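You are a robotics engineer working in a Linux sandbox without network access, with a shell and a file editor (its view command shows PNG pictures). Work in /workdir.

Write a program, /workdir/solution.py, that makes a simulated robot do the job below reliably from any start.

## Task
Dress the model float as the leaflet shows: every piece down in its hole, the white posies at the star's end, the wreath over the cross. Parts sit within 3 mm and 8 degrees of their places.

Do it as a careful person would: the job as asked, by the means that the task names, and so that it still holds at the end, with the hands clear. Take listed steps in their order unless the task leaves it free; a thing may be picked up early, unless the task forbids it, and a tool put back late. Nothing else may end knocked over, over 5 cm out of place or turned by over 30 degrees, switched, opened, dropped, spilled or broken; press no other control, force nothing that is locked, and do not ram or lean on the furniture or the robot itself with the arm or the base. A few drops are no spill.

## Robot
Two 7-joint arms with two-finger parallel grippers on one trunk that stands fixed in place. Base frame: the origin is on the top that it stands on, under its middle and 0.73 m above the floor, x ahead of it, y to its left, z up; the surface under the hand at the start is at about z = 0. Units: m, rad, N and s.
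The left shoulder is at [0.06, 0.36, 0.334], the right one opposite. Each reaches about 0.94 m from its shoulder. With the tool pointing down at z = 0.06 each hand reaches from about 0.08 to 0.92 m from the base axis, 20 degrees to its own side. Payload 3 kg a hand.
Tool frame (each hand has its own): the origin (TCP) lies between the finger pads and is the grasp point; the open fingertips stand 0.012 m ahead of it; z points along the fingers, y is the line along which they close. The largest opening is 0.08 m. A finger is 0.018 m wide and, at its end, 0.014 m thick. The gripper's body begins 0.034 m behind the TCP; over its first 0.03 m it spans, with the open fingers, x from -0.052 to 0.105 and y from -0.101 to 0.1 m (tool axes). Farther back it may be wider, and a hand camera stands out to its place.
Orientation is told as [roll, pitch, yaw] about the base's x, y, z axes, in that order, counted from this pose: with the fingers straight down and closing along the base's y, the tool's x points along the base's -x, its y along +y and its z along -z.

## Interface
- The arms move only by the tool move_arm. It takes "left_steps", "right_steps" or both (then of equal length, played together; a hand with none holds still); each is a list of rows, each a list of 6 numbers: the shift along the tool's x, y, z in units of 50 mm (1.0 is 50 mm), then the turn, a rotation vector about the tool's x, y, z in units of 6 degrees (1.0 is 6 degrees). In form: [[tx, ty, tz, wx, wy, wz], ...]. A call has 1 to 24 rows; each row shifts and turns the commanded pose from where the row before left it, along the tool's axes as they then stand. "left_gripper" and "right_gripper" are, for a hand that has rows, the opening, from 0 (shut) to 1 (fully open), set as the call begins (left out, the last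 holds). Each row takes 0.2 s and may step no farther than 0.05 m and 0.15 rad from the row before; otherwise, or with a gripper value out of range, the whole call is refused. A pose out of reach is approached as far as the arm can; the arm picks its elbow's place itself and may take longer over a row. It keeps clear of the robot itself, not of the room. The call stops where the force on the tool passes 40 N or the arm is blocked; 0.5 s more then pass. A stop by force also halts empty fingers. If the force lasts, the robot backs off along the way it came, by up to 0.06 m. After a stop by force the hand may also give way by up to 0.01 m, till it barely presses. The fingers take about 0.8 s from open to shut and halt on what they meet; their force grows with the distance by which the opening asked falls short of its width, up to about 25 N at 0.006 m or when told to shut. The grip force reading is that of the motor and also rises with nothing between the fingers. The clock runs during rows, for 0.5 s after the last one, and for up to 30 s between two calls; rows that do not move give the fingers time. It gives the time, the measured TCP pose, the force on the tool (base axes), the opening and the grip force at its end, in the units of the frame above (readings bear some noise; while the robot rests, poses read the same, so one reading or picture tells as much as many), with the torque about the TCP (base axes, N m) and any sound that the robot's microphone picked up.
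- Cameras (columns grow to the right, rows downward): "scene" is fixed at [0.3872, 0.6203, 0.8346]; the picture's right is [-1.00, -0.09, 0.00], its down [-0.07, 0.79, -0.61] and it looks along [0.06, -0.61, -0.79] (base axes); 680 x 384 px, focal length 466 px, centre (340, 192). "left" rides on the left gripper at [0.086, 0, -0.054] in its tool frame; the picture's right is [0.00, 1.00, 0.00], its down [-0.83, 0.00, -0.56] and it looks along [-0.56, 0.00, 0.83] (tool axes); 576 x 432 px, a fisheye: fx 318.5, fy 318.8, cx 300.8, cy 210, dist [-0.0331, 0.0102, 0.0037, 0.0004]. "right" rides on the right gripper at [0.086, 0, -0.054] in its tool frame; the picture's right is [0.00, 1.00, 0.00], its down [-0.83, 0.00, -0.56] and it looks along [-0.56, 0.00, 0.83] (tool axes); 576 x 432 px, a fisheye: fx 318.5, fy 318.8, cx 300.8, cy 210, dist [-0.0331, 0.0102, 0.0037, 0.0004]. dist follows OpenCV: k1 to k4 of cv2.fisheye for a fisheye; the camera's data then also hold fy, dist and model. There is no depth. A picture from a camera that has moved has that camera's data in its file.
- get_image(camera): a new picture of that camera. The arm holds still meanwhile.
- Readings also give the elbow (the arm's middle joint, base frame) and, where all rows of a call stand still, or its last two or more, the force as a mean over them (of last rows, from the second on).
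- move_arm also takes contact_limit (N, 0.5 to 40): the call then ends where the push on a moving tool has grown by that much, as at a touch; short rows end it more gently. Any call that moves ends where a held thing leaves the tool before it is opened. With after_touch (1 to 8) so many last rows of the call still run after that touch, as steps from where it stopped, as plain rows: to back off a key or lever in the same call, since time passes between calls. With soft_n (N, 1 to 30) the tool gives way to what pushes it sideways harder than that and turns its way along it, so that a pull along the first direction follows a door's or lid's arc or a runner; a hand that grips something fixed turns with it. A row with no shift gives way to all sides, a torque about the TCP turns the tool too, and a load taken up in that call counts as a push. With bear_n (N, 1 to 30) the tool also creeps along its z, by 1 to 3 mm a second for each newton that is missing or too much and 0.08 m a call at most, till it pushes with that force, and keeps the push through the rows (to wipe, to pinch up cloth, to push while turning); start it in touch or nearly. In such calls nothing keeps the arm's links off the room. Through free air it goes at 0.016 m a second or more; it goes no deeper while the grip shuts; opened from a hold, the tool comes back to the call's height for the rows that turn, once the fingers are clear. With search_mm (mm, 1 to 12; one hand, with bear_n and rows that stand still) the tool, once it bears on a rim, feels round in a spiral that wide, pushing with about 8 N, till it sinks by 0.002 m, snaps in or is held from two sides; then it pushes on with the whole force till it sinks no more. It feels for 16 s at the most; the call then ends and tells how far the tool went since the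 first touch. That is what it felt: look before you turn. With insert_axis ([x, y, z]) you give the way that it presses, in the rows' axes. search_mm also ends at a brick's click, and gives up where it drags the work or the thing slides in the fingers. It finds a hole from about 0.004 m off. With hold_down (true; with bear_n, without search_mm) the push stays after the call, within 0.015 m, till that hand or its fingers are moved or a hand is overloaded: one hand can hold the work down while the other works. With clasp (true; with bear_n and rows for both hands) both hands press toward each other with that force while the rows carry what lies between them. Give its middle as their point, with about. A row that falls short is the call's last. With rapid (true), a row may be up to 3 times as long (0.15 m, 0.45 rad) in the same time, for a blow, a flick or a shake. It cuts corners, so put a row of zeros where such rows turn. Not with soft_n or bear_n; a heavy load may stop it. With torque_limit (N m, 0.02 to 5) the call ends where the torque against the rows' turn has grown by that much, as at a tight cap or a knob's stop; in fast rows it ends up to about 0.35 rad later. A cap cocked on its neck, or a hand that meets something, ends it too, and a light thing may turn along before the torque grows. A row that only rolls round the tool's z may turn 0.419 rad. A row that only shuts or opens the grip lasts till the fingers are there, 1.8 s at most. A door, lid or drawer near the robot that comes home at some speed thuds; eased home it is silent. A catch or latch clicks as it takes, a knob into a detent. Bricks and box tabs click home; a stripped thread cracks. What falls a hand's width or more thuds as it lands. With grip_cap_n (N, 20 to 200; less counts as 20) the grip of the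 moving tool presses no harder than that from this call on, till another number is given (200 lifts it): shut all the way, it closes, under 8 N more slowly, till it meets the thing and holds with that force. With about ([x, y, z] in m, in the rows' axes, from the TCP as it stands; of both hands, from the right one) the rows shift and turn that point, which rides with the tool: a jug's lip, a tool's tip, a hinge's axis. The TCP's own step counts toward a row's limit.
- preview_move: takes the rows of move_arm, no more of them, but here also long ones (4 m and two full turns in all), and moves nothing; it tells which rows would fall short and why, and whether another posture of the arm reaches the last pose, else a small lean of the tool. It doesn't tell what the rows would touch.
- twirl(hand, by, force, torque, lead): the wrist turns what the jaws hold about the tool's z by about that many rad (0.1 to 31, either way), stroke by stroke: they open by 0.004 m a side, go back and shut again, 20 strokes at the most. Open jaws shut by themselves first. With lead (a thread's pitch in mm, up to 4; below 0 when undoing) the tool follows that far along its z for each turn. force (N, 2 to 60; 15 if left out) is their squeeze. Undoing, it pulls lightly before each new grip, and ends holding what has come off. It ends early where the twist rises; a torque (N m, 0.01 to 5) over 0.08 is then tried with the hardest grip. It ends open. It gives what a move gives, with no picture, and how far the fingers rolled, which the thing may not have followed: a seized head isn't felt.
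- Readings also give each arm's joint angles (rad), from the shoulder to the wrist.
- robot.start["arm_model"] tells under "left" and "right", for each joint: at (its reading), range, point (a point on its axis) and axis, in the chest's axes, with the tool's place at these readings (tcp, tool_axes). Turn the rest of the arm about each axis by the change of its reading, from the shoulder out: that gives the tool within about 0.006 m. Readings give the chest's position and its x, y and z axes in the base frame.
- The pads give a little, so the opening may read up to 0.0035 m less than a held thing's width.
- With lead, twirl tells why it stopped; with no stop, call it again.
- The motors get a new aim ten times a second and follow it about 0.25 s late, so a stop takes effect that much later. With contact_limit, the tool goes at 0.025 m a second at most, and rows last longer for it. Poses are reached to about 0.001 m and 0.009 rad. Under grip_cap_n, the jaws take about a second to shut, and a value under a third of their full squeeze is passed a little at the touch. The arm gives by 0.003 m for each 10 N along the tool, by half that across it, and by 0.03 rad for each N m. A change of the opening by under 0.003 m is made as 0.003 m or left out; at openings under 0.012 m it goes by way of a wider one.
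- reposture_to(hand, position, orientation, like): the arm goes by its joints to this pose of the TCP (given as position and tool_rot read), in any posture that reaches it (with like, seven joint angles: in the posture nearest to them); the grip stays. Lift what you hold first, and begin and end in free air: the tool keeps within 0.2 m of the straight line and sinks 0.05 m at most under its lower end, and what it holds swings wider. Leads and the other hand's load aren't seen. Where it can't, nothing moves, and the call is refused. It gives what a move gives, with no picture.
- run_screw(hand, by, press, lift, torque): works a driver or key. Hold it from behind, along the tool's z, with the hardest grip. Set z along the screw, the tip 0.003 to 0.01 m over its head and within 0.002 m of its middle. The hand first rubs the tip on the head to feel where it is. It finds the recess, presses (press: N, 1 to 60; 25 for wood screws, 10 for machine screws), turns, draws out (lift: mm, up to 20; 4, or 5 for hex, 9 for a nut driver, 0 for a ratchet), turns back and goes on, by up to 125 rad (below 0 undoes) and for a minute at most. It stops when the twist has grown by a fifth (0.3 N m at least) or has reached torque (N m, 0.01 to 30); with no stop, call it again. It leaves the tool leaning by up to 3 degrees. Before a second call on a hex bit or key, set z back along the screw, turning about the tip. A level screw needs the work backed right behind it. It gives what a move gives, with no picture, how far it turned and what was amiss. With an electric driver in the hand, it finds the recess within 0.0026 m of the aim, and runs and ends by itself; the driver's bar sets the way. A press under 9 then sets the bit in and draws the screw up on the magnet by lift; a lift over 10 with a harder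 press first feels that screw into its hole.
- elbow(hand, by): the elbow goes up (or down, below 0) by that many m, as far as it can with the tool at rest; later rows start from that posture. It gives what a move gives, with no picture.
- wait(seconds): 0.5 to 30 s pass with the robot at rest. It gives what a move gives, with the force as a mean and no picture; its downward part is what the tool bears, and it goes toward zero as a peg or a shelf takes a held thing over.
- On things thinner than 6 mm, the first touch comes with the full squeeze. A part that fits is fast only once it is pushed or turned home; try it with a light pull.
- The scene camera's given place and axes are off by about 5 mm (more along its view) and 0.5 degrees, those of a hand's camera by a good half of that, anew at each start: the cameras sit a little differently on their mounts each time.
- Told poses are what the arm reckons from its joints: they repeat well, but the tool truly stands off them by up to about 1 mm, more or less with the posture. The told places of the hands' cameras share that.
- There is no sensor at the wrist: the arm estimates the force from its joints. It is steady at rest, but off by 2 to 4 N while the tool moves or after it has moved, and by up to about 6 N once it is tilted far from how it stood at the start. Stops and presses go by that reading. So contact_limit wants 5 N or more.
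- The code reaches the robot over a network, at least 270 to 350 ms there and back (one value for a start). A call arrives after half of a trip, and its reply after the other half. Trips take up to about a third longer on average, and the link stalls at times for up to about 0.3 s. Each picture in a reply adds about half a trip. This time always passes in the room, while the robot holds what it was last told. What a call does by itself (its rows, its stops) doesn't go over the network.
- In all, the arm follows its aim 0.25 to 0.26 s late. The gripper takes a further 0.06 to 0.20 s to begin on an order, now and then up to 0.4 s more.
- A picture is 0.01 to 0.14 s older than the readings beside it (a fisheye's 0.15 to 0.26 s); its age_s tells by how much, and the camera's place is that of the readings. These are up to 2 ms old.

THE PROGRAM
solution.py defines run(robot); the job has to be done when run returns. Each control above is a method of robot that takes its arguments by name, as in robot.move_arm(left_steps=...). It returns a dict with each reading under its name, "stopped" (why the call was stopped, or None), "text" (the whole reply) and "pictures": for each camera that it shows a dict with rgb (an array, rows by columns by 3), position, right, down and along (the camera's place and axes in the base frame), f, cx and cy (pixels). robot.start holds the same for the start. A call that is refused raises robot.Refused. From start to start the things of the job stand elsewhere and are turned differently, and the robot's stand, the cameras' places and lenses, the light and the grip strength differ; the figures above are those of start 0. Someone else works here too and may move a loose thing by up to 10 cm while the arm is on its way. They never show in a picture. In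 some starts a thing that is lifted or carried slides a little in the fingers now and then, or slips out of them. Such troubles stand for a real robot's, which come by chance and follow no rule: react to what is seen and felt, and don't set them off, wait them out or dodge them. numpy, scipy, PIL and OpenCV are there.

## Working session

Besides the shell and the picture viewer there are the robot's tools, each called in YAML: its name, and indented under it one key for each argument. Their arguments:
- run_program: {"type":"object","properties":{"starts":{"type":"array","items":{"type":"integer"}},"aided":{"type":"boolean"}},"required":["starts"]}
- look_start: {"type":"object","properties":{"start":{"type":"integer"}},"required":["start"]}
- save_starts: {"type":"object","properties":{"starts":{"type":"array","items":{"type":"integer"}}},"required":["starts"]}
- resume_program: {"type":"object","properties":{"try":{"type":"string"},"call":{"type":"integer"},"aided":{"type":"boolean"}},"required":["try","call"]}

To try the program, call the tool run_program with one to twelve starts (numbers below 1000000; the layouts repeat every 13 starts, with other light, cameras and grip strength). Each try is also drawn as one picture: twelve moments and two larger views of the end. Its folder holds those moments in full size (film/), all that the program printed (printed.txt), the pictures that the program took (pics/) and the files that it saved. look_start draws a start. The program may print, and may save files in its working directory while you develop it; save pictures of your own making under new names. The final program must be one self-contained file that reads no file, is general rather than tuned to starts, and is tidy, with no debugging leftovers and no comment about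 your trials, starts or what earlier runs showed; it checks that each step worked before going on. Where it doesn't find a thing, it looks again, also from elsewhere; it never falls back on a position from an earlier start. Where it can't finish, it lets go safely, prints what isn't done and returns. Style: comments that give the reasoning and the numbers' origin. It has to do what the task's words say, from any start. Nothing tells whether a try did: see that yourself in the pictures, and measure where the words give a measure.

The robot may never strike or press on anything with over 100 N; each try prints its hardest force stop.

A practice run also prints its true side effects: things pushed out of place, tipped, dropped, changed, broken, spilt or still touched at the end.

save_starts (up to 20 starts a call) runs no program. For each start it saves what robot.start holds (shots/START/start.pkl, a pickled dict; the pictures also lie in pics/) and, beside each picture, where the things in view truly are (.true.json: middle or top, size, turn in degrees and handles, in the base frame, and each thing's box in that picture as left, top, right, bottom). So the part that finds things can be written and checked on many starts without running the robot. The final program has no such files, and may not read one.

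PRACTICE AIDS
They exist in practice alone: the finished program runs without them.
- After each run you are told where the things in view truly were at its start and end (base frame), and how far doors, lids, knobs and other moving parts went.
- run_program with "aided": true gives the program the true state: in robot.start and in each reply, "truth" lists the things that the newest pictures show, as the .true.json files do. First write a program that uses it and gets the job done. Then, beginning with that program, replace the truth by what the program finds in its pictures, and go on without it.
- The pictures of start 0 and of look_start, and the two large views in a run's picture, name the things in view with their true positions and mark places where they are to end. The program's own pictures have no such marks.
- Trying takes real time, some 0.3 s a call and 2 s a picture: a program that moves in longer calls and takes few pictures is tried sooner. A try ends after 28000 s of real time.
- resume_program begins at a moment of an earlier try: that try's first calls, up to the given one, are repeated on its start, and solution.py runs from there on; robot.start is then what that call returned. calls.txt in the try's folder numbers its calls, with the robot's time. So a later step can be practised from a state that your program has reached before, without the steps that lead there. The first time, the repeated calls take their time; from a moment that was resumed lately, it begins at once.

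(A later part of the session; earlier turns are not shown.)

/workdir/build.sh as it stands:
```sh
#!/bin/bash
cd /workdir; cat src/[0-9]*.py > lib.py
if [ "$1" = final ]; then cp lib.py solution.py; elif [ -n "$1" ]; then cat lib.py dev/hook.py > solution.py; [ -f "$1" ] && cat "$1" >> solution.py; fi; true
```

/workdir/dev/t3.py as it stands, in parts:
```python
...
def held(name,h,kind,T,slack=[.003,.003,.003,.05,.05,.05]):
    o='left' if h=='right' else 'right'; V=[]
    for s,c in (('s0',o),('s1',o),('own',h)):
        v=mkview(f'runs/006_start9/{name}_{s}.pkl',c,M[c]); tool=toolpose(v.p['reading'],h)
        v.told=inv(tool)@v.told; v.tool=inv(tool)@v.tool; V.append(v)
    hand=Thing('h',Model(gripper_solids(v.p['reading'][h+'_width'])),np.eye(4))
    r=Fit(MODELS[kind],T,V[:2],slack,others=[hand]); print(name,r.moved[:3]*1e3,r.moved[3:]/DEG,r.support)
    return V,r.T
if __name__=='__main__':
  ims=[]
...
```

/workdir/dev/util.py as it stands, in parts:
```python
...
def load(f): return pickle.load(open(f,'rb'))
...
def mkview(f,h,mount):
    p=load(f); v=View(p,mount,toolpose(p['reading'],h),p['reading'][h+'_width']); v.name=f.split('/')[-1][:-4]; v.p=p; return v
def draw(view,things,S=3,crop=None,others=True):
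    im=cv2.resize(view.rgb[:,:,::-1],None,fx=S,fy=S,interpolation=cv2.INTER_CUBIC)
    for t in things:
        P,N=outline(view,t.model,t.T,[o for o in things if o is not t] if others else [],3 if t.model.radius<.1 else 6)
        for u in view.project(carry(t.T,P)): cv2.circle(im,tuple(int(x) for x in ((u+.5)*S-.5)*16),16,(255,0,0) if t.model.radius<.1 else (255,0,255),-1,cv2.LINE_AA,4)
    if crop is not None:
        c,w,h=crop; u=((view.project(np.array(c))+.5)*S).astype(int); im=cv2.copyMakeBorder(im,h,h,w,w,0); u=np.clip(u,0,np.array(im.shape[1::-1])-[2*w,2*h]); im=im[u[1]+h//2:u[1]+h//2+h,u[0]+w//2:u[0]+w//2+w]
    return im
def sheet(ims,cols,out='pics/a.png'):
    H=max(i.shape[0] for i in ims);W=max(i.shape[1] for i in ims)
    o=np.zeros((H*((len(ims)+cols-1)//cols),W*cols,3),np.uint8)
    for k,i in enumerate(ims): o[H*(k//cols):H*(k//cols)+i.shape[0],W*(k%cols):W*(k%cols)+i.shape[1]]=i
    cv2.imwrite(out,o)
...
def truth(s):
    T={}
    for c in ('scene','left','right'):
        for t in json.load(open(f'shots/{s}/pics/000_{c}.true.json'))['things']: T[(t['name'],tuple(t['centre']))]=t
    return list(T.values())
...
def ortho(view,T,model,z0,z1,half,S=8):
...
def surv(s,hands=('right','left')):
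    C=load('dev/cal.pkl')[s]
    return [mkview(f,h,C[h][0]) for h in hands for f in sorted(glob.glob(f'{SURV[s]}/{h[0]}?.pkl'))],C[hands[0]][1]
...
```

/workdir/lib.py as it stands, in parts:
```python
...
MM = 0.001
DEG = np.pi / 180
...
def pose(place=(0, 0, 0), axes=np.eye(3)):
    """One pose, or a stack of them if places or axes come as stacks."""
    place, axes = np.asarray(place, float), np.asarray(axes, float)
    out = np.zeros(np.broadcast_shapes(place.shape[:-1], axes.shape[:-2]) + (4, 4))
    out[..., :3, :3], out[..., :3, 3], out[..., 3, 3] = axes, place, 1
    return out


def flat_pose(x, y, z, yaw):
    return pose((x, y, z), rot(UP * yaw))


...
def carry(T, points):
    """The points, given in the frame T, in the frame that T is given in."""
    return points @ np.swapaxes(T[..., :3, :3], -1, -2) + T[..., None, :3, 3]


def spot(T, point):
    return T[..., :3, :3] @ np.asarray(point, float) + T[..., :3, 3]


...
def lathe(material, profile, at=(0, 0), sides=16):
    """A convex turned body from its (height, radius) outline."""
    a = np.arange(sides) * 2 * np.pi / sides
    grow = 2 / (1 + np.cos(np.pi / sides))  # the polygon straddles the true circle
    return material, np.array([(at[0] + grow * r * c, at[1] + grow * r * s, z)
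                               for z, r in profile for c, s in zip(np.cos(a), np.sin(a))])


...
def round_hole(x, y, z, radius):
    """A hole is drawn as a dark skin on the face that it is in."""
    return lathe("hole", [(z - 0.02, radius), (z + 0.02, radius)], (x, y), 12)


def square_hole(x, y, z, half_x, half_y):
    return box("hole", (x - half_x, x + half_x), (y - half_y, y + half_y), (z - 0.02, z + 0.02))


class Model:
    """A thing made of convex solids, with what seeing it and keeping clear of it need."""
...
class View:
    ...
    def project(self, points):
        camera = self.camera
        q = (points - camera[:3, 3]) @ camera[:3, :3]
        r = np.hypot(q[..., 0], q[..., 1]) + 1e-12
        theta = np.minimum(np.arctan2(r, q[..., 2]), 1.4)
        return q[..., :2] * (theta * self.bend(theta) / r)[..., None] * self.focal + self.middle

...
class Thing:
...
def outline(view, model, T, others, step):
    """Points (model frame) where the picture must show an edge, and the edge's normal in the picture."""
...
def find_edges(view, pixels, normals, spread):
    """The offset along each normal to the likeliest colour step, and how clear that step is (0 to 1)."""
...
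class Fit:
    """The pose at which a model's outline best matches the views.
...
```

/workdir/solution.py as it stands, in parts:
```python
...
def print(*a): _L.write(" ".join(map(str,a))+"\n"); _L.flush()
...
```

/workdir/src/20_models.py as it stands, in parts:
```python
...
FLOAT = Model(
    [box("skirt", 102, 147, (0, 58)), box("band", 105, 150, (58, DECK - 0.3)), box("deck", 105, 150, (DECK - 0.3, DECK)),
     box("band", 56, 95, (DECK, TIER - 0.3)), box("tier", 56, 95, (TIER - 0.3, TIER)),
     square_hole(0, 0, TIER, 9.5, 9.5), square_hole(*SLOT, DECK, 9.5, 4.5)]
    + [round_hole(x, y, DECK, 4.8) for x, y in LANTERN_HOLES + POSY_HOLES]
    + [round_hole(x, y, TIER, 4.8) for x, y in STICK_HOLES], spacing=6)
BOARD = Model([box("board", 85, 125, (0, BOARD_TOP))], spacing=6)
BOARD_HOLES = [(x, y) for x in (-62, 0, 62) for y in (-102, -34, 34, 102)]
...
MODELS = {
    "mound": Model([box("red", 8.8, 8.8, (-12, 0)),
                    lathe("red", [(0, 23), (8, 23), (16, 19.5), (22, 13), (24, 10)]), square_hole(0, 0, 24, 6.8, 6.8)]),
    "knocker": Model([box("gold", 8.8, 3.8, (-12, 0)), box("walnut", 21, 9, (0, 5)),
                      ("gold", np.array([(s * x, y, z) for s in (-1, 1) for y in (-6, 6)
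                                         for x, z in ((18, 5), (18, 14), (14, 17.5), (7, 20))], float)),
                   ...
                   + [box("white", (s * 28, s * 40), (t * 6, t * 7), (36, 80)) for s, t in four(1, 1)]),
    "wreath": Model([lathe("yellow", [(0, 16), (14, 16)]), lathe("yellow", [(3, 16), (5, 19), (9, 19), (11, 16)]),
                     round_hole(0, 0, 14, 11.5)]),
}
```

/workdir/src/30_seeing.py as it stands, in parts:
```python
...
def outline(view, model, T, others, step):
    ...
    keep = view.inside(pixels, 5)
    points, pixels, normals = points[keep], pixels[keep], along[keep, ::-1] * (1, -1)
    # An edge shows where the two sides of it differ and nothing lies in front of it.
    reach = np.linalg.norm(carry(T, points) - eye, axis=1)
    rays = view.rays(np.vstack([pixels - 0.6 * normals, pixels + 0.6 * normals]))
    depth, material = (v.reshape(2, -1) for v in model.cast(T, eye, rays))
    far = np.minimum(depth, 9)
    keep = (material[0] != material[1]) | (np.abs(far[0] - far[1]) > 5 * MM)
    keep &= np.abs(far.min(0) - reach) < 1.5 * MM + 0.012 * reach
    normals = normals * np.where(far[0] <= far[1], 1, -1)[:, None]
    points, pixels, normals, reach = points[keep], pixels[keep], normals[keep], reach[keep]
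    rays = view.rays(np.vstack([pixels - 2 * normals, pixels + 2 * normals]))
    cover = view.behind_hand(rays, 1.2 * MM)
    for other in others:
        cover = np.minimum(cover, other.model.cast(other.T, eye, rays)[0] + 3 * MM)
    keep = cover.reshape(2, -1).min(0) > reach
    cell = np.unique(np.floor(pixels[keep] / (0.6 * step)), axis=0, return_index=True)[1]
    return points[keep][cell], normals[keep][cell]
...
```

View /workdir/pics/a.png

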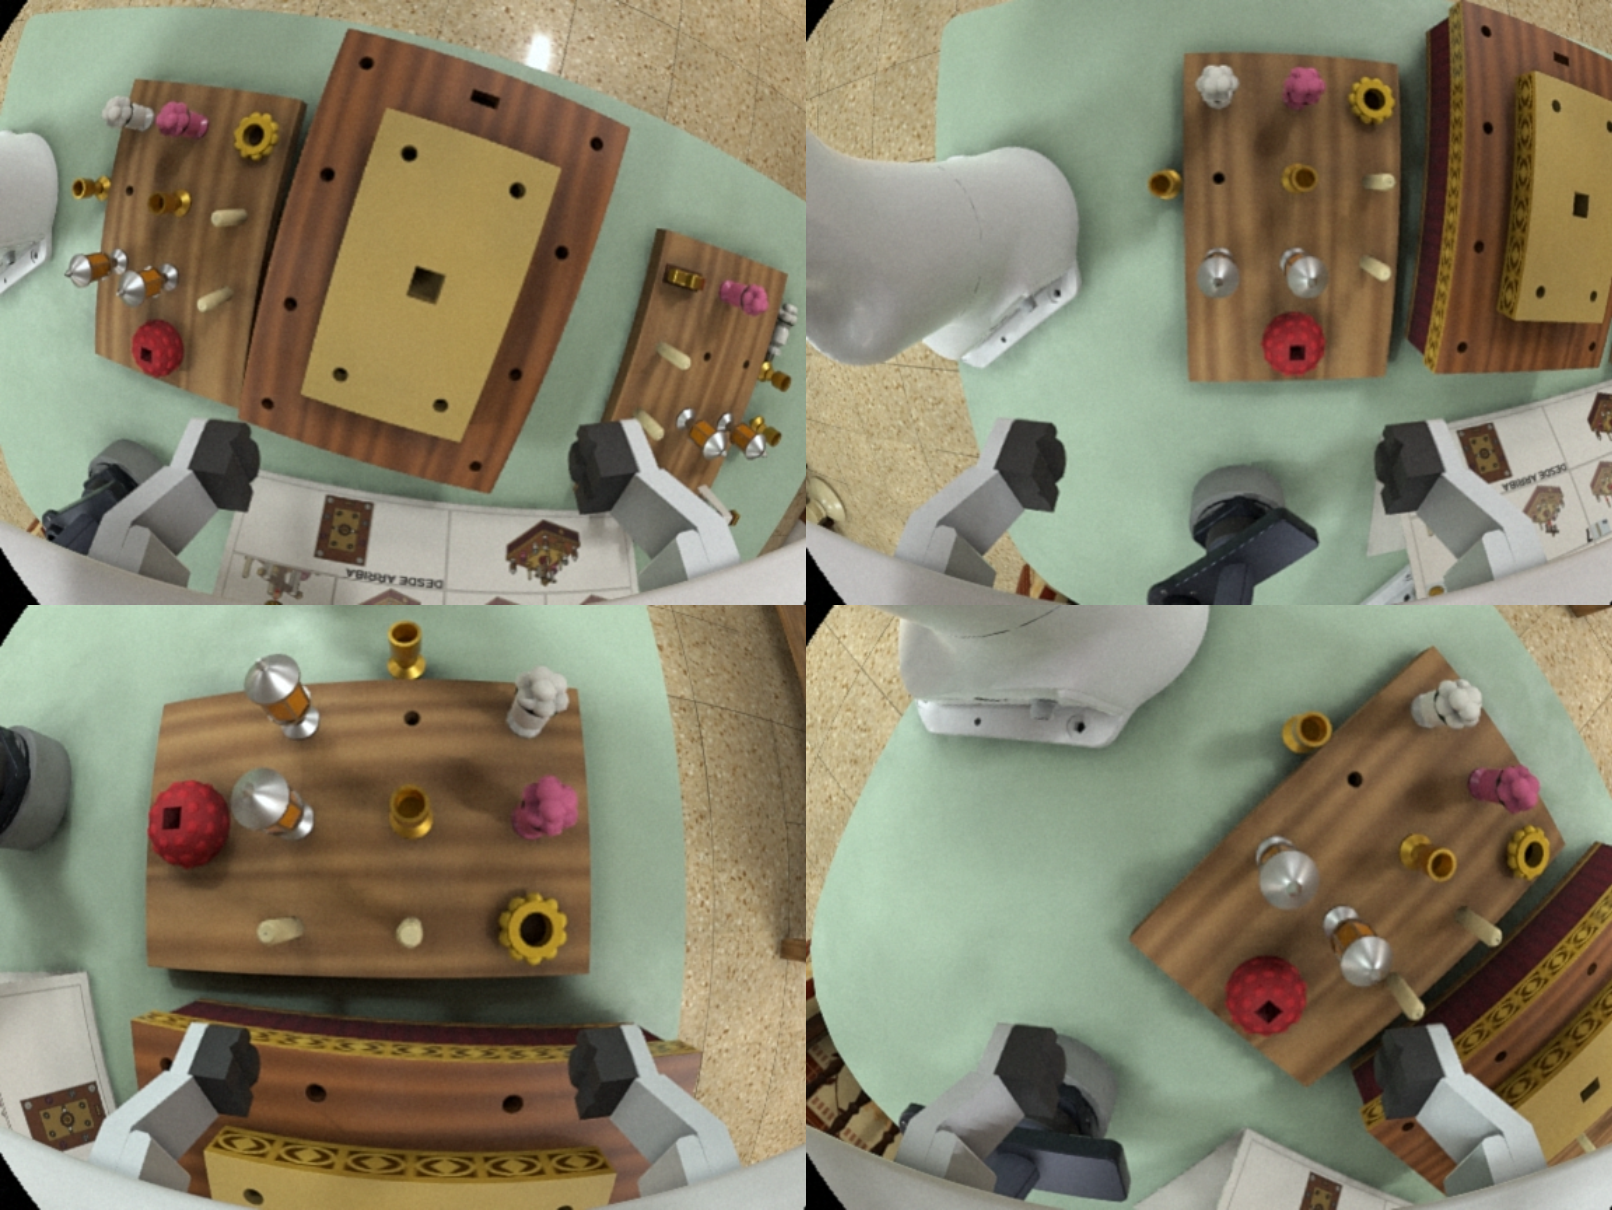

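```bash
cd /workdir && cat > dev/t4.py <<'E'
from dev.util import *
from scipy.optimize import minimize
def edge_score(model,T,views,others=()):
    tot=n=0
    for v in views:
        P,N=outline(v,model,T,others,2 if model.radius<.1 else 5)
        if len(P)<8: continue
        m,c=find_edges(v,v.project(carry(T,P)),N,1.2); tot+=(c*np.exp(-.5*(m/.8)**2)).sum(); n+=len(P)
    return tot/max(n,1)
def refine(make,p,inst,slack,steps,rounds=3):
    p=np.array(p,float)
    for r in range(rounds):
        m=make(p)
        for i in inst: i[1]=Fit(m,i[1],i[0],slack,frame=i[1],others=i[2],spreads=(3,1.5,1) if r==0 else (1.5,1)).T
        for k in range(len(p)):
            ds=np.array([-2,-1,0,1,2])*steps[k]/(1+r*.5); sc=[]
            for d in ds:
                q=p.copy(); q[k]+=d; mm=make(q); sc.append(np.mean([edge_score(mm,i[1],i[0],i[2]) for i in inst]))
            p[k]+=ds[np.argmax(sc)]
        print(p,max(sc),flush=True)
    return p
if __name__=='__main__':
  for h,c in (('left',(.242,.179)),('right',(.625,-.160))):
    inst=[]
    for s in (7,2,4):
        V,F=surv(s,(h,)); T=flat_pose(*truth(s)[0]['centre'][:2],0,0)
        t=[x for x in truth(s) if x['name']==('yellow wreath' if h=='left' else 'wooden cross')][0]; R=flat_pose(0,0,0,t['yaw']*DEG)
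        c=np.array(t['centre'])-spot(R,(-.062,-.102,0) if h=='left' else (0,.136,0)); print(t['centre'],t['yaw'],c)
        inst.append([V,flat_pose(c[0],c[1],0,t['yaw']*DEG),[Thing('f',FLOAT,F)]])
    if h=='right':
        for i in inst: i[1]=i[1]@pose((0,.034,0))
    refine(lambda p:Model([box('board',p[0],p[1],(0,p[2]))]),[85,125,20],inst,[.01,.01,1e-5,1e-5,1e-5,.05],[1.5,1.5,.5])
    for i in inst: print(i[1][:3,3]*1e3,yaw(i[1]))
    pickle.dump([i[1] for i in inst],open(f'dev/b{h}.pkl','wb'))
E
python3 -m dev.t4; python3 -c "
from dev.util import *
for s in (7,2,4):
  for t in truth(s): print(s,t['name'],t['centre'],t['yaw'],t['tilt']) if t['tilt']==0 and t['yaw'] in range(128,142) else None
" | head -32
```

```text
[0.356, 0.205, 0.027] 135.0 [0.24 0.18 0.03]
[0.346, 0.19, 0.027] 133.0 [0.23 0.17 0.03]
[0.355, 0.175, 0.027] 136.0 [0.24 0.14 0.03]
[ 85. 125.  20.] 0.3020730713469626
[ 85. 125.  20.] 0.30709496138345155
[ 85. 125.  20.] 0.30818999413841497
[240.66 172.35   0.  ] 134.98981890015
[225.16 167.06  -0.  ] 133.16871265850244
[234.11 144.73  -0.  ] 136.34394657481204
[0.53, -0.275, 0.076] 138.0 [ 0.62 -0.17  0.08]
[0.529, -0.256, 0.076] 135.0 [ 0.63 -0.16  0.08]
[0.529, -0.256, 0.076] 135.0 [ 0.63 -0.16  0.08]
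[ 85.  128.   20.5] 0.30502342211540345
[ 85.  129.   20.5] 0.311382983127981
[ 85.   129.    20.75] 0.3134657022981786
[ 597.65 -203.3     0.  ] 138.1260597272087
[ 603.99 -187.97    0.  ] 135.05166991616758
[ 603.26 -186.95    0.  ] 135.15760826200784
7 model float [0.42, 0.043, 0.054] 132.0 0
7 pink posy [0.666, -0.123, 0.044] 138.0 0
7 brass knocker [0.62, -0.082, 0.029] 138.0 0
7 little taper [0.574, -0.132, 0.037] 138.0 0
7 little lantern [0.621, -0.266, 0.054] 138.0 0
7 little lantern [0.575, -0.224, 0.054] 138.0 0
7 little taper [0.529, -0.183, 0.037] 138.0 0
7 wooden cross [0.53, -0.275, 0.076] 138.0 0
7 yellow wreath [0.356, 0.205, 0.027] 135.0 0
7 pink posy [0.313, 0.249, 0.044] 135.0 0
7 white posy [0.269, 0.293, 0.044] 135.0 0
7 little taper [0.308, 0.157, 0.037] 135.0 0
7 gilt candlestick [0.264, 0.201, 0.034] 135.0 0
2 little taper [0.581, -0.116, 0.037] 135.0 0
2 little lantern [0.621, -0.252, 0.054] 135.0 0
2 little lantern [0.577, -0.208, 0.054] 135.0 0
2 little taper [0.533, -0.164, 0.037] 135.0 0
2 wooden cross [0.529, -0.256, 0.076] 135.0 0
2 yellow wreath [0.346, 0.19, 0.027] 133.0 0
2 pink posy [0.304, 0.235, 0.044] 133.0 0
2 white posy [0.261, 0.28, 0.044] 133.0 0
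2 little taper [0.296, 0.143, 0.037] 133.0 0
2 gilt candlestick [0.254, 0.189, 0.034] 133.0 0
4 model float [0.434, 0.013, 0.054] 140.0 0
4 brass knocker [0.629, -0.068, 0.029] 135.0 0
4 little taper [0.581, -0.116, 0.037] 135.0 0
4 little lantern [0.621, -0.252, 0.054] 135.0 0
4 little taper [0.533, -0.164, 0.037] 135.0 0
4 wooden cross [0.529, -0.256, 0.076] 135.0 0
4 yellow wreath [0.355, 0.175, 0.027] 136.0 0
4 pink posy [0.31, 0.218, 0.044] 136.0 0
4 little taper [0.308, 0.126, 0.037] 136.0 0
```

```bash
cd /workdir && cat >> dev/util.py <<'E'
def plan(v,T,z,hx,hy,S=3,grid=20):
    xs=np.arange(-hx,hx,1/S); ys=np.arange(hy,-hy,-1/S)
    X,Y=np.meshgrid(xs,ys); P=np.stack([X,Y,np.full(X.shape,z)],-1)*MM
    im=cv2.remap(v.rgb[:,:,::-1],v.project(carry(T,P.reshape(-1,3))).reshape(*X.shape,2).astype(np.float32),None,cv2.INTER_CUBIC)
    for x in range(-(hx//grid)*grid,hx,grid):
        cv2.putText(im,str(x),(int((x+hx)*S)-8,12),0,.35,(0,255,255))
        for y in range(-(hy//grid)*grid,hy,grid): cv2.circle(im,(int((x+hx)*S),int((hy-y)*S)),1,(255,255,0),-1)
    for y in range(-(hy//grid)*grid,hy,grid): cv2.putText(im,str(y),(0,int((hy-y)*S)+4),0,.35,(0,255,255))
    return im
E
python3 -c "
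from dev.util import *
V,F=surv(7,('left',)); W,G=surv(7,('right',))
TL=flat_pose(.356,.205,0,135*DEG)@pose((.062,.102,0)); TR=flat_pose(.53,-.275,0,138*DEG)@pose((0,-.102,0))
sheet([plan(V[5],TL,20,120,170,2.6),plan(W[0],TR,20,120,170,2.6),plan(W[6],TR,20,120,170,2.6)],3)
"
```

```text
(no output)
```

View /workdir/pics/a.png

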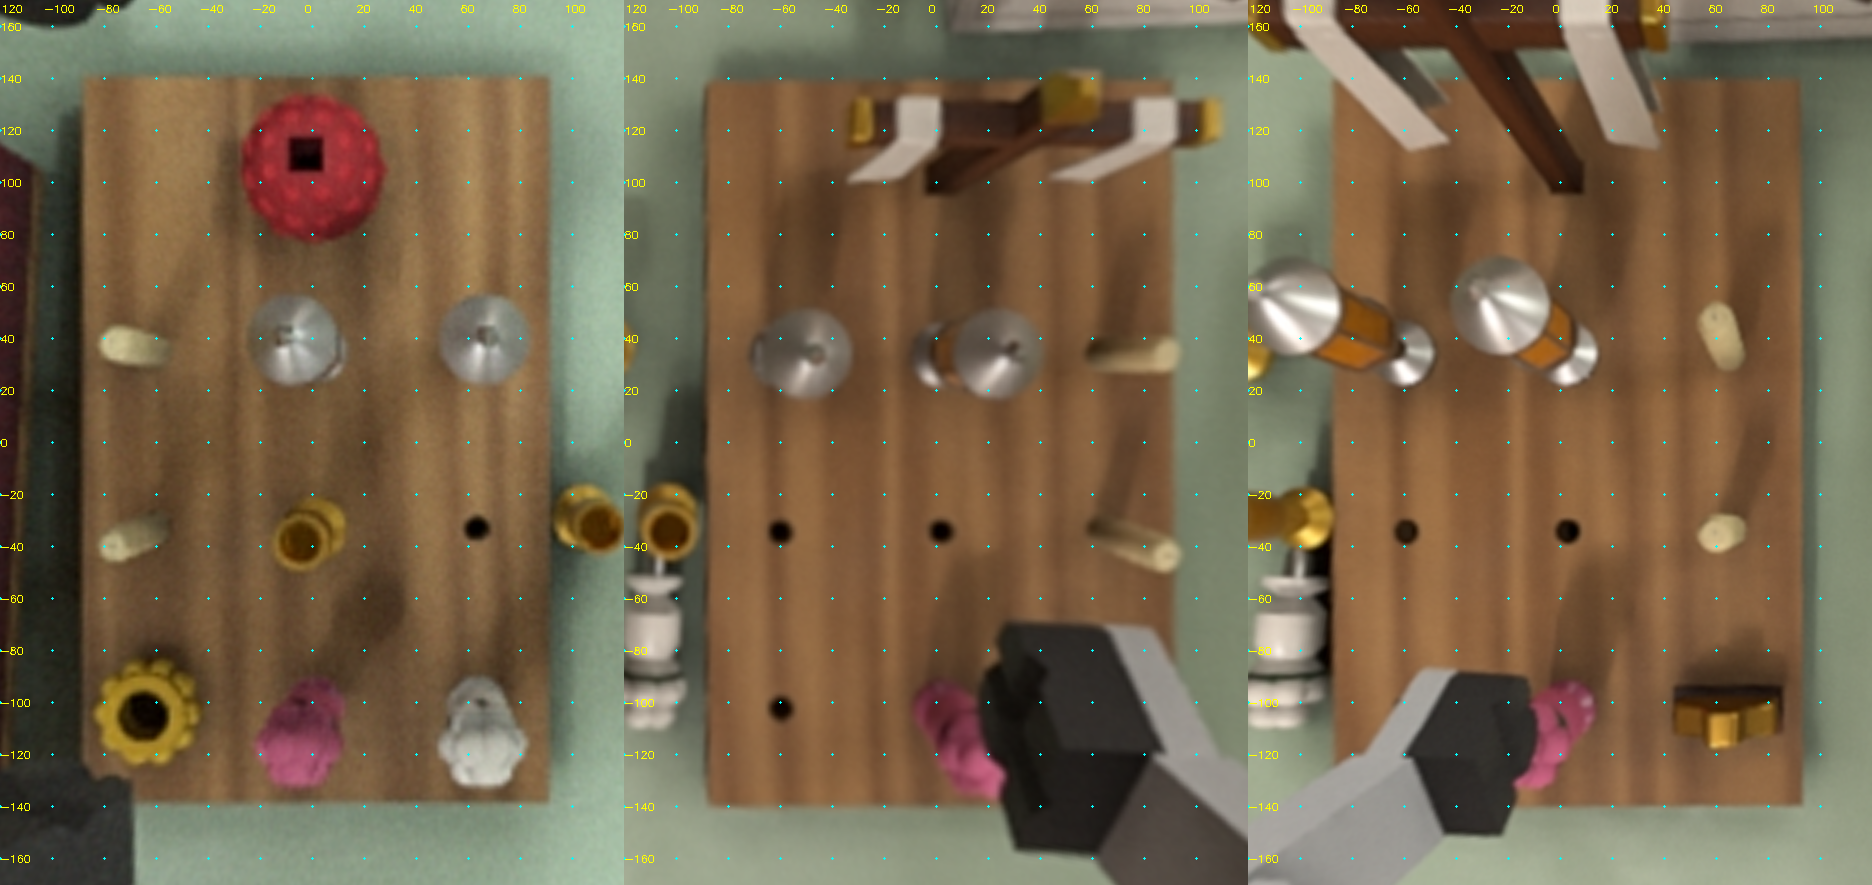

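```bash
cd /workdir && sed -i 's/box("board", 85, 125/box("board", 90, 140/' src/20_models.py && ./build.sh && cat > dev/t5.py <<'E'
from dev.t4 import *
inst=[];ims=[]
for s in (7,2,4,5):
    V,F=surv(s,('left',)); t=[x for x in truth(s) if x['name']=='yellow wreath'][0]
    B=Fit(BOARD,flat_pose(*t['centre'][:2],0,t['yaw']*DEG)@pose((.062,.102,0)),V,[.01,.01,1e-5,1e-5,1e-5,.05],others=[Thing('f',FLOAT,F)]); print(B.support,B.moved*1e3)
    T=B.T@pose((0,.102,.02)); r=Fit(MODELS['mound'],T,V,[.002,.002,1e-5,1e-5,1e-5,.05]); 
    if s in(7,2): ims+=[ortho(v,T,MODELS['mound'],-25,45,36,5) for v in (V[0],V[1],V[2],V[3],V[6])]
M,FT=load('dev/m9.pkl')
for n in ('mound_pre','mound_g','mound_in','mound_post'): 
    v=mkview(f'runs/006_start9/{n}.pkl','left',M['left']); ims.append(cv2.resize(v.rgb[60:410,120:480,::-1],None,fx=1,fy=1))
sheet(ims,5)
E
python3 -m dev.t5
```

```text
0.7863647958837212 [-1.7   0.18 -0.    0.   -0.    0.1 ]
0.7118958826961802 [ 0.72 -0.48 -0.    0.   -0.    3.63]
0.6493590932073044 [-1.25 -2.26 -0.   -0.   -0.    6.14]
0.7169159985641199 [ 0.07 -2.31 -0.    0.   -0.   10.12]
```

View /workdir/pics/a.png

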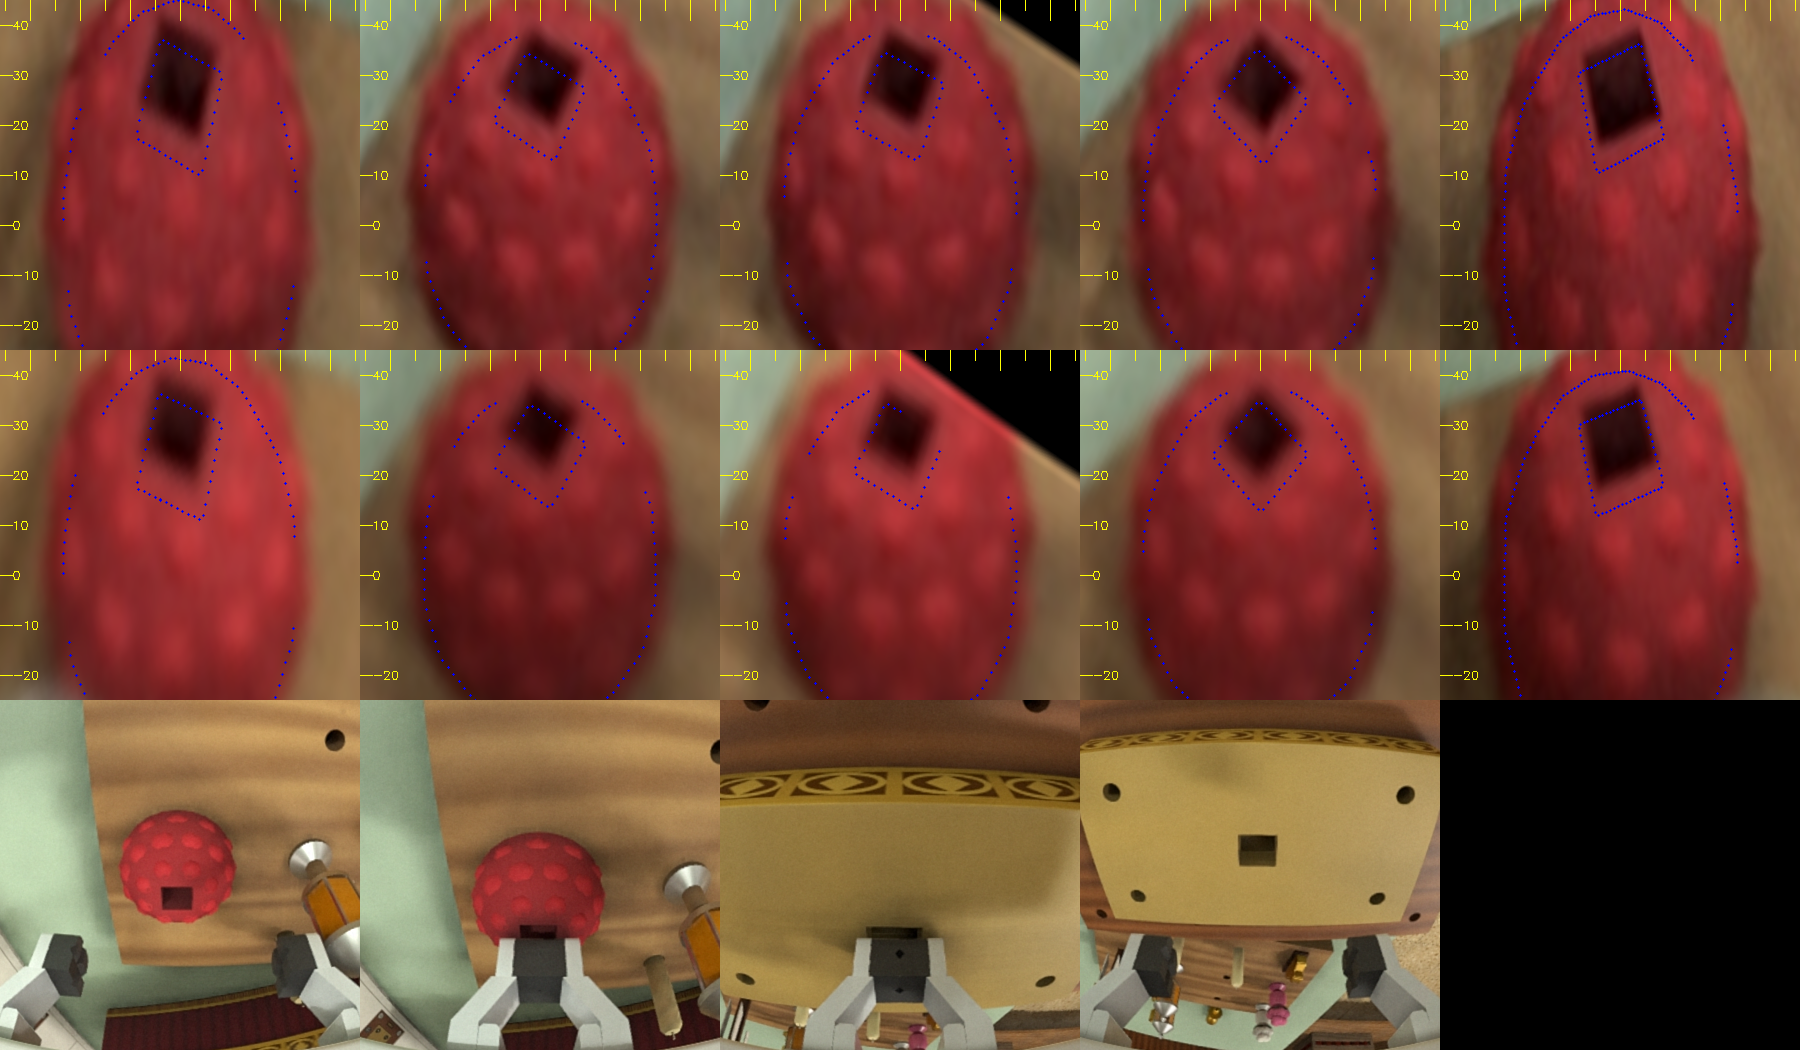

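```bash
cd /workdir && cat > dev/t6.py <<'E'
from dev.t4 import *
inst=[];iw=[];ims=[];M,FT=load('dev/m9.pkl')
for s in (7,2,4,5,10):
    V,F=surv(s,('left',)); t=[x for x in truth(s) if x['name']=='yellow wreath'][0]
    B=Fit(BOARD,flat_pose(*t['centre'][:2],0,t['yaw']*DEG)@pose((.062,.102,0)),V,[.01,.01,1e-5,1e-5,1e-5,.05],others=[Thing('f',FLOAT,F)])
    inst.append([V,B.T@pose((0,.102,.02)),[Thing('f',FLOAT,F)]]); iw.append([V,B.T@pose((-.062,-.102,.02)),[Thing('f',FLOAT,F)]])
V=[mkview(f'runs/006_start9/{n}.pkl','left',M['left']) for n in ('mound_pre','mound_g')]
t=truth(9)[11]; T=flat_pose(*t['centre'][:2],0,t['yaw']*DEG)@pose((.062,.204,.02))
inst+= [[V[:1],T,[]],[V[1:],T,[]]]
mk=lambda p:Model([lathe('red',[(0,p[0]),(8,p[1]),(16,p[2]),(23,p[3]),(p[5],p[4])]),square_hole(0,0,p[5],p[6],p[6])])
p=refine(mk,[26,26,22.5,16,11,28,6.6],inst,[.003,.003,1e-5,1e-5,1e-5,.05],[.4]*6+[.15],4)
ims=[draw(v,[Thing('m',mk(p),i[1])],5,(spot(i[1],(0,0,.012)),420,420)) for i in inst[-2:] for v in i[0]]+[draw(v,[Thing('m',mk(p),inst[0][1])],5,(spot(inst[0][1],(0,0,.012)),420,420)) for v in (inst[0][0][1],inst[0][0][6])]
from dev.t3 import held
mw=lambda p:Model([lathe('yellow',[(0,p[0]),(12,p[0]),(14,p[1])]),lathe('yellow',[(3,15),(5.5,p[2]),(8.5,p[2]),(11,15)]),round_hole(0,0,14,p[3])])
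V,T=held('wreath','left','wreath',pose((0,0,.014),FINGERS_DOWN))
p=refine(mw,[15.5,14.5,19.5,10],iw,[.003,.003,1e-5,1e-5,1e-5,1e-5],[.3]*4,3)
T=Fit(mw(p),T,V[:2],[.003]*3+[.05]*3).T
ims+=[draw(v,[Thing('m',mw(p),T)],3.5,(spot(T,(0,0,.007)),420,420)) for v in V]
W=mkview(f'runs/006_start9/wreath_pre.pkl','left',M['left']); T=Fit(mw(p),flat_pose(.356,.204,.02,0),[W],[.003,.003,1e-5,1e-5,1e-5,1e-5]).T
ims+=[draw(W,[Thing('m',mw(p),T)],4,(spot(T,(0,0,.007)),420,420))]
sheet(ims,4)
E
time python3 -m dev.t6
```

```text
[26.  26.8 21.7 16.  10.2 28.8  6.3] 0.5714398544613191
[26.   27.07 21.7  16.    9.93 28.8   6.3 ] 0.5797890537282281
[26.   27.07 21.7  16.   10.13 28.8   6.3 ] 0.581780036734646
[26.   26.91 21.7  16.    9.97 28.8   6.3 ] 0.5820350534387259
wreath [-1.33  0.83  0.32] [-0.87 -0.92 -0.47] 0.630939928553307
[14.9 15.1 18.9  9.4] 0.6114482488919725
[14.5 15.5 19.1  9.4] 0.6207720956568454
[14.8  15.8  19.1   9.25] 0.6267585820199366
real	0m26.172s
user	0m25.181s
sys	0m0.564s
```

View /workdir/pics/a.png

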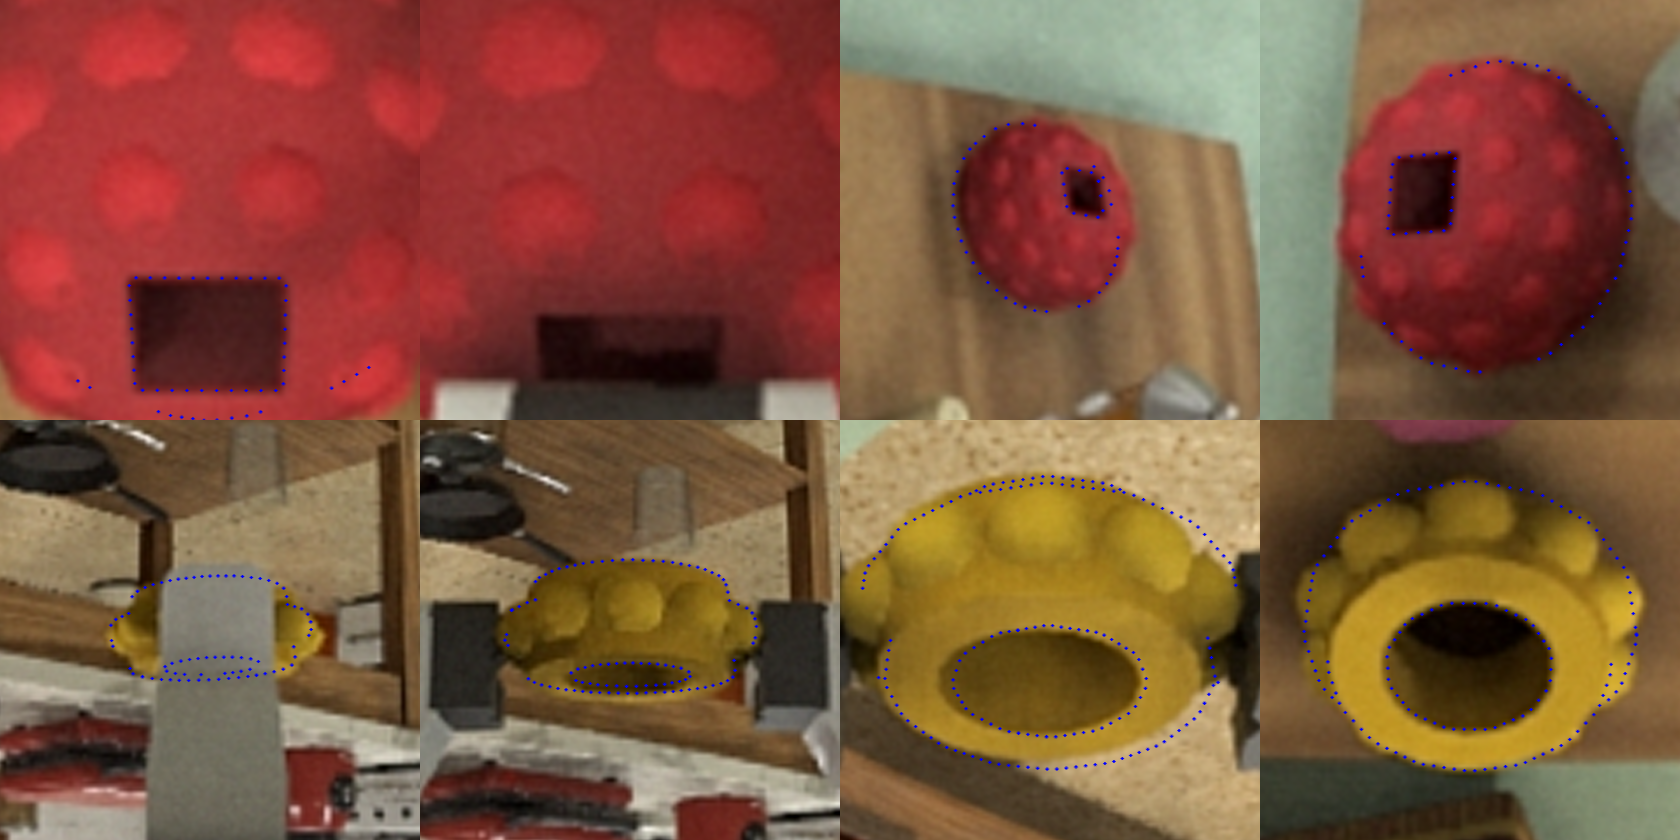

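```bash
cd /workdir && python3 - <<'E'
import re
p='src/30_seeing.py'; s=open(p).read()
s=s.replace("""    keep &= np.abs(far.min(0) - reach) < 1.5 * MM + 0.012 * reach
""","""    keep &= (far.max(0) > 0.99 * reach - MM) & (far.min(0) < 1.01 * reach + MM)
""")
open(p,'w').write(s)
p='src/20_models.py'; s=open(p).read()
s=s.replace("""lathe("red", [(0, 23), (8, 23), (16, 19.5), (22, 13), (24, 10)]), square_hole(0, 0, 24, 6.8, 6.8)]),""","""lathe("red", [(0, 26), (8, 26.5), (16, 22), (23, 16), (28.5, 10)]), square_hole(0, 0, 28.5, 6.5, 6.5)]),""")
s=s.replace("""lathe("yellow", [(0, 16), (14, 16)]), lathe("yellow", [(3, 16), (5, 19), (9, 19), (11, 16)]),
                     round_hole(0, 0, 14, 11.5)]),""","""lathe("yellow", [(0, 15.3), (14, 15.3)]), lathe("yellow", [(3, 15), (5.5, 19.2), (8.5, 19.2), (11, 15)]),
                     round_hole(0, 0, 14, 9.4)]),""")
open(p,'w').write(s)
E
./build.sh; cat > dev/t7.py <<'E'
from dev.t4 import *
inst=[];fi=[]
for s in (7,2,4):
    V,F=surv(s); inst.append([V,flat_pose(.3025,-.185,0,135*DEG),[Thing('f',FLOAT,F)]])
    for h in ('left','right'): W,G=surv(s,(h,)); fi.append([W,G,[]])
mk=lambda p:Model([("paper", np.array([(x, y, z) for x in (-p[0], p[0]) for y, z in ((0, p[3]), (p[1], p[2]), (p[1]+1, p[2]-1), (1, p[3]))], float))], spacing=8)
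for i in inst: i[1]=Fit(mk([215,139,263,0]),i[1],i[0],[.02,.02,1e-5,1e-5,1e-5,.05],others=i[2],spreads=(12,8,4,2)).T
p=refine(mk,[215,139,263,0],inst,[.01,.01,1e-5,1e-5,1e-5,.05],[3,4,4,2],4)
for i in inst: print(i[1][:3,3]*1e3,yaw(i[1]))
V=inst[0][0]; ims=[draw(V[k],[Thing('l',mk(p),inst[0][1]),inst[0][2][0]],1.3) for k in (2,3,5,10,11,13)]
sheet(ims,3)
E
time python3 -m dev.t7
```

```text
[215. 135. 263.   0.] 0.44140615902970604
[215. 135. 263.   0.] 0.44523376332931286
[215. 135. 263.   0.] 0.4449820121210908
[215. 135. 263.   0.] 0.444867265079077
[ 313.57 -179.01    0.  ] 140.48967383869547
[ 277.36 -187.87    0.  ] 135.13274315997228
[ 300.35 -187.62    0.01] 127.55545013764346
real	0m11.077s
user	0m10.031s
sys	0m0.603s
```

View /workdir/pics/a.png

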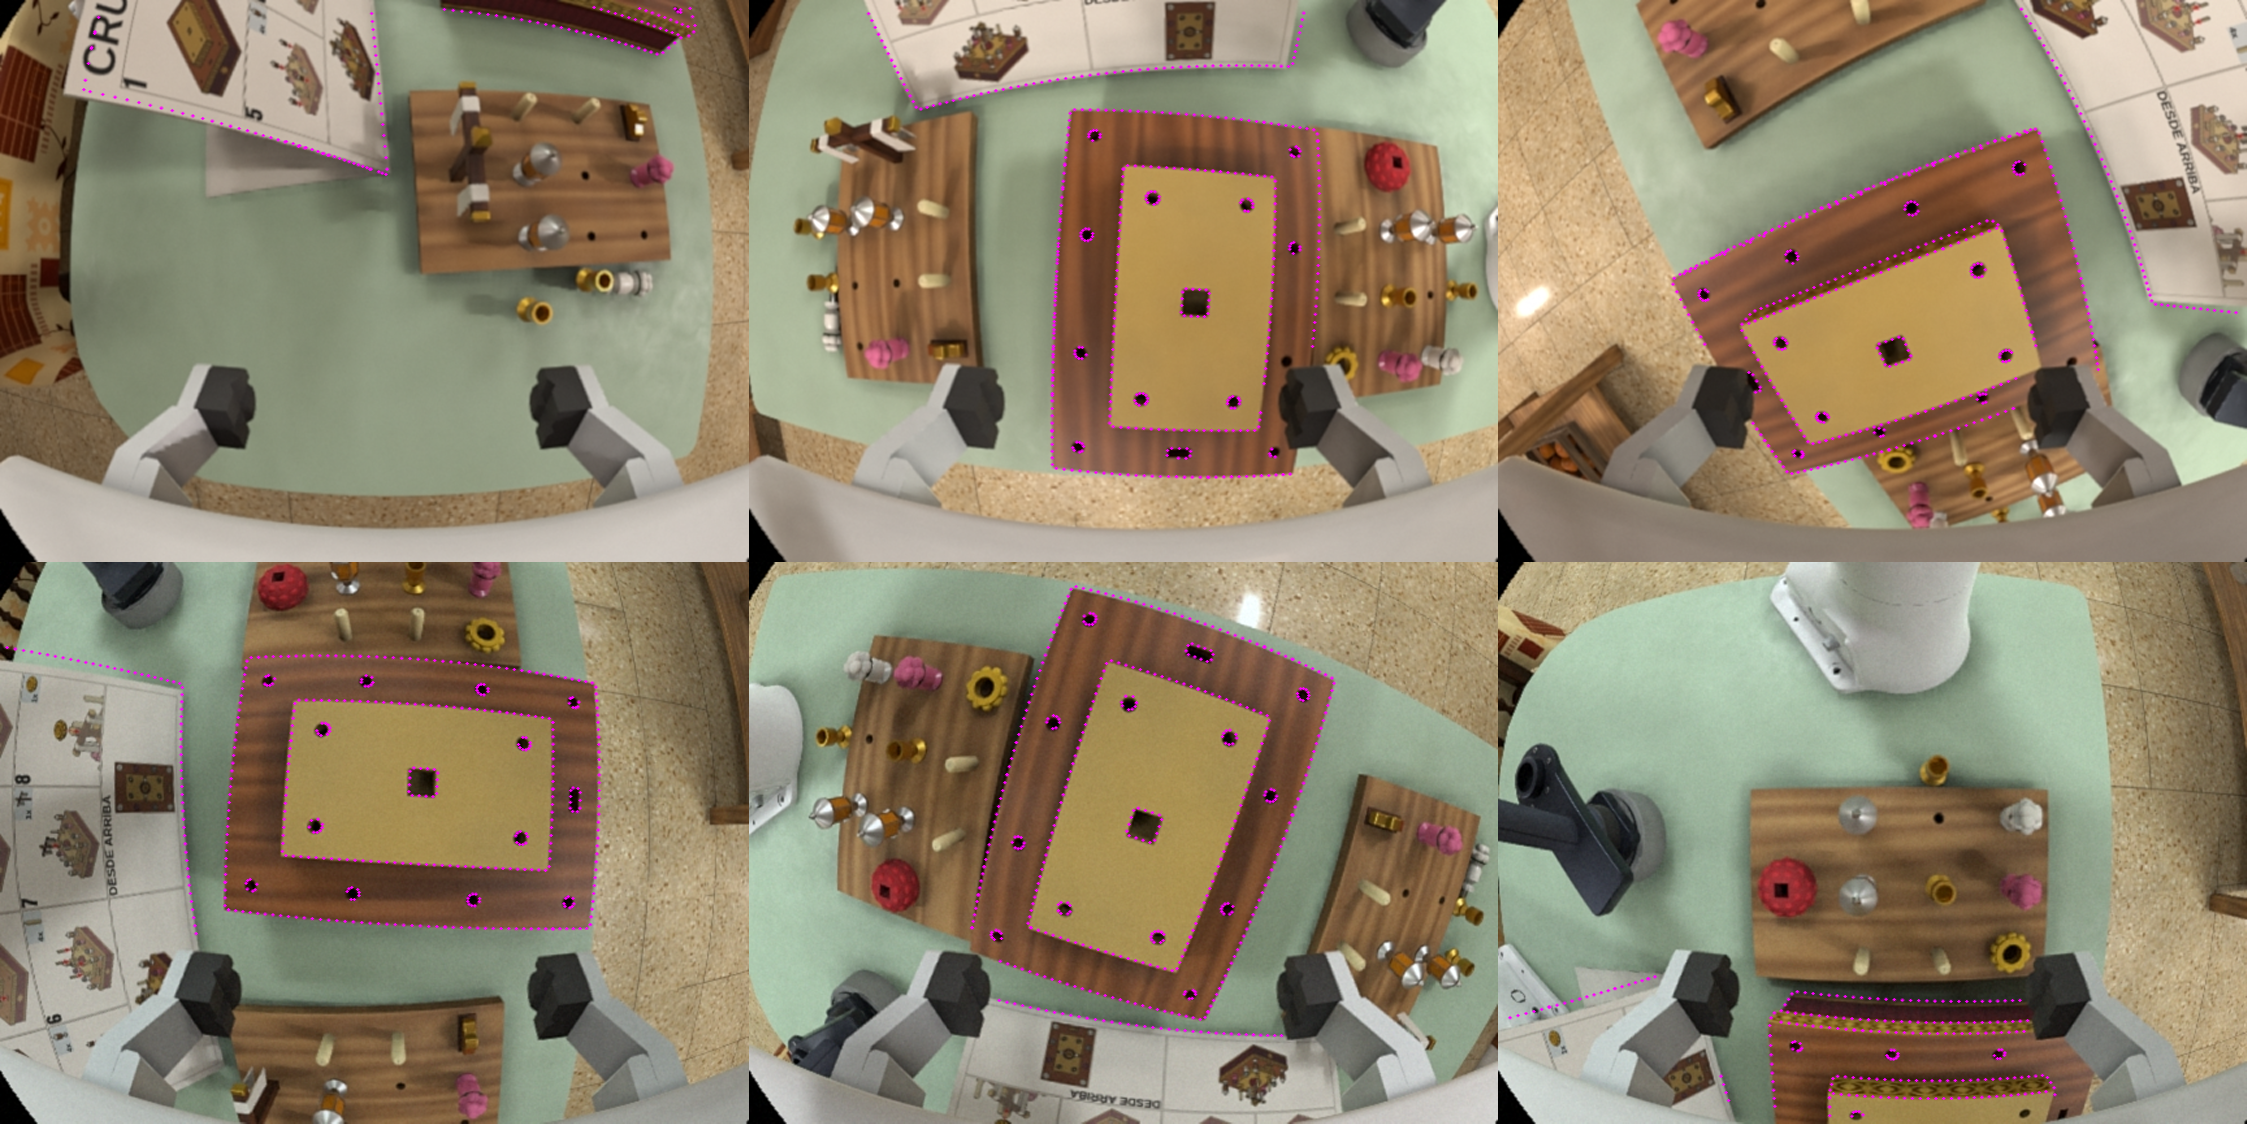

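```bash
cd /workdir && ls runs/008_start7/film && cat > dev/t8.py <<'E'
from dev.t4 import *
mk=lambda p:Model([("paper", np.array([(x, y, z) for x in (-p[0], p[0]) for y, z in ((0, 0), (p[1], p[2]), (p[1]+1, p[2]-1), (1, 0))], float))], spacing=8)
mast=Model([lathe('robot',[(0,42),(38,42)],(20,0)),box('robot',(-5,45),65,(105,118)),box('robot',(8,32),12,(118,600))])
ims=[]
for s in (7,2,4):
    V,F=surv(s)
    L=Fit(mk([212,150,260]),flat_pose(.3025,-.185,0,135*DEG),V,[.02,.02,1e-5,1e-5,1e-5,.05],others=[Thing('f',FLOAT,F)],spreads=(16,12,8,4,2,1)); print(L.support,L.T[:3,3],yaw(L.T))
    ims+=[draw(V[k],[Thing('l',mk([212,150,260]),L.T),Thing('m',mast,np.eye(4))],1.1) for k in (2,12,13)]
sheet(ims,3)
E
python3 -m dev.t8; python3 -c "
import cv2,glob
fs=sorted(glob.glob('runs/008_start7/film/*')); print([cv2.imread(f).shape for f in fs[-3:]]); cv2.imwrite('pics/b.png',cv2.imread(fs[-1]))"
```

```text
00_0s.png
01_7s.png
02_13s.png
03_21s.png
04_27s.png
05_33s.png
06_39s.png
07_46s.png
08_51s.png
09_59s.png
10_59s.png
11_59s.png
0.5409574344530098 [ 0.32 -0.18  0.  ] 140.82884520906853
0.5532577561355787 [ 0.26 -0.18  0.  ] 135.07288457113674
0.581582346461063 [ 0.3  -0.19  0.  ] 127.60042184694122
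[(400, 640, 3), (400, 640, 3), (400, 640, 3)]
```

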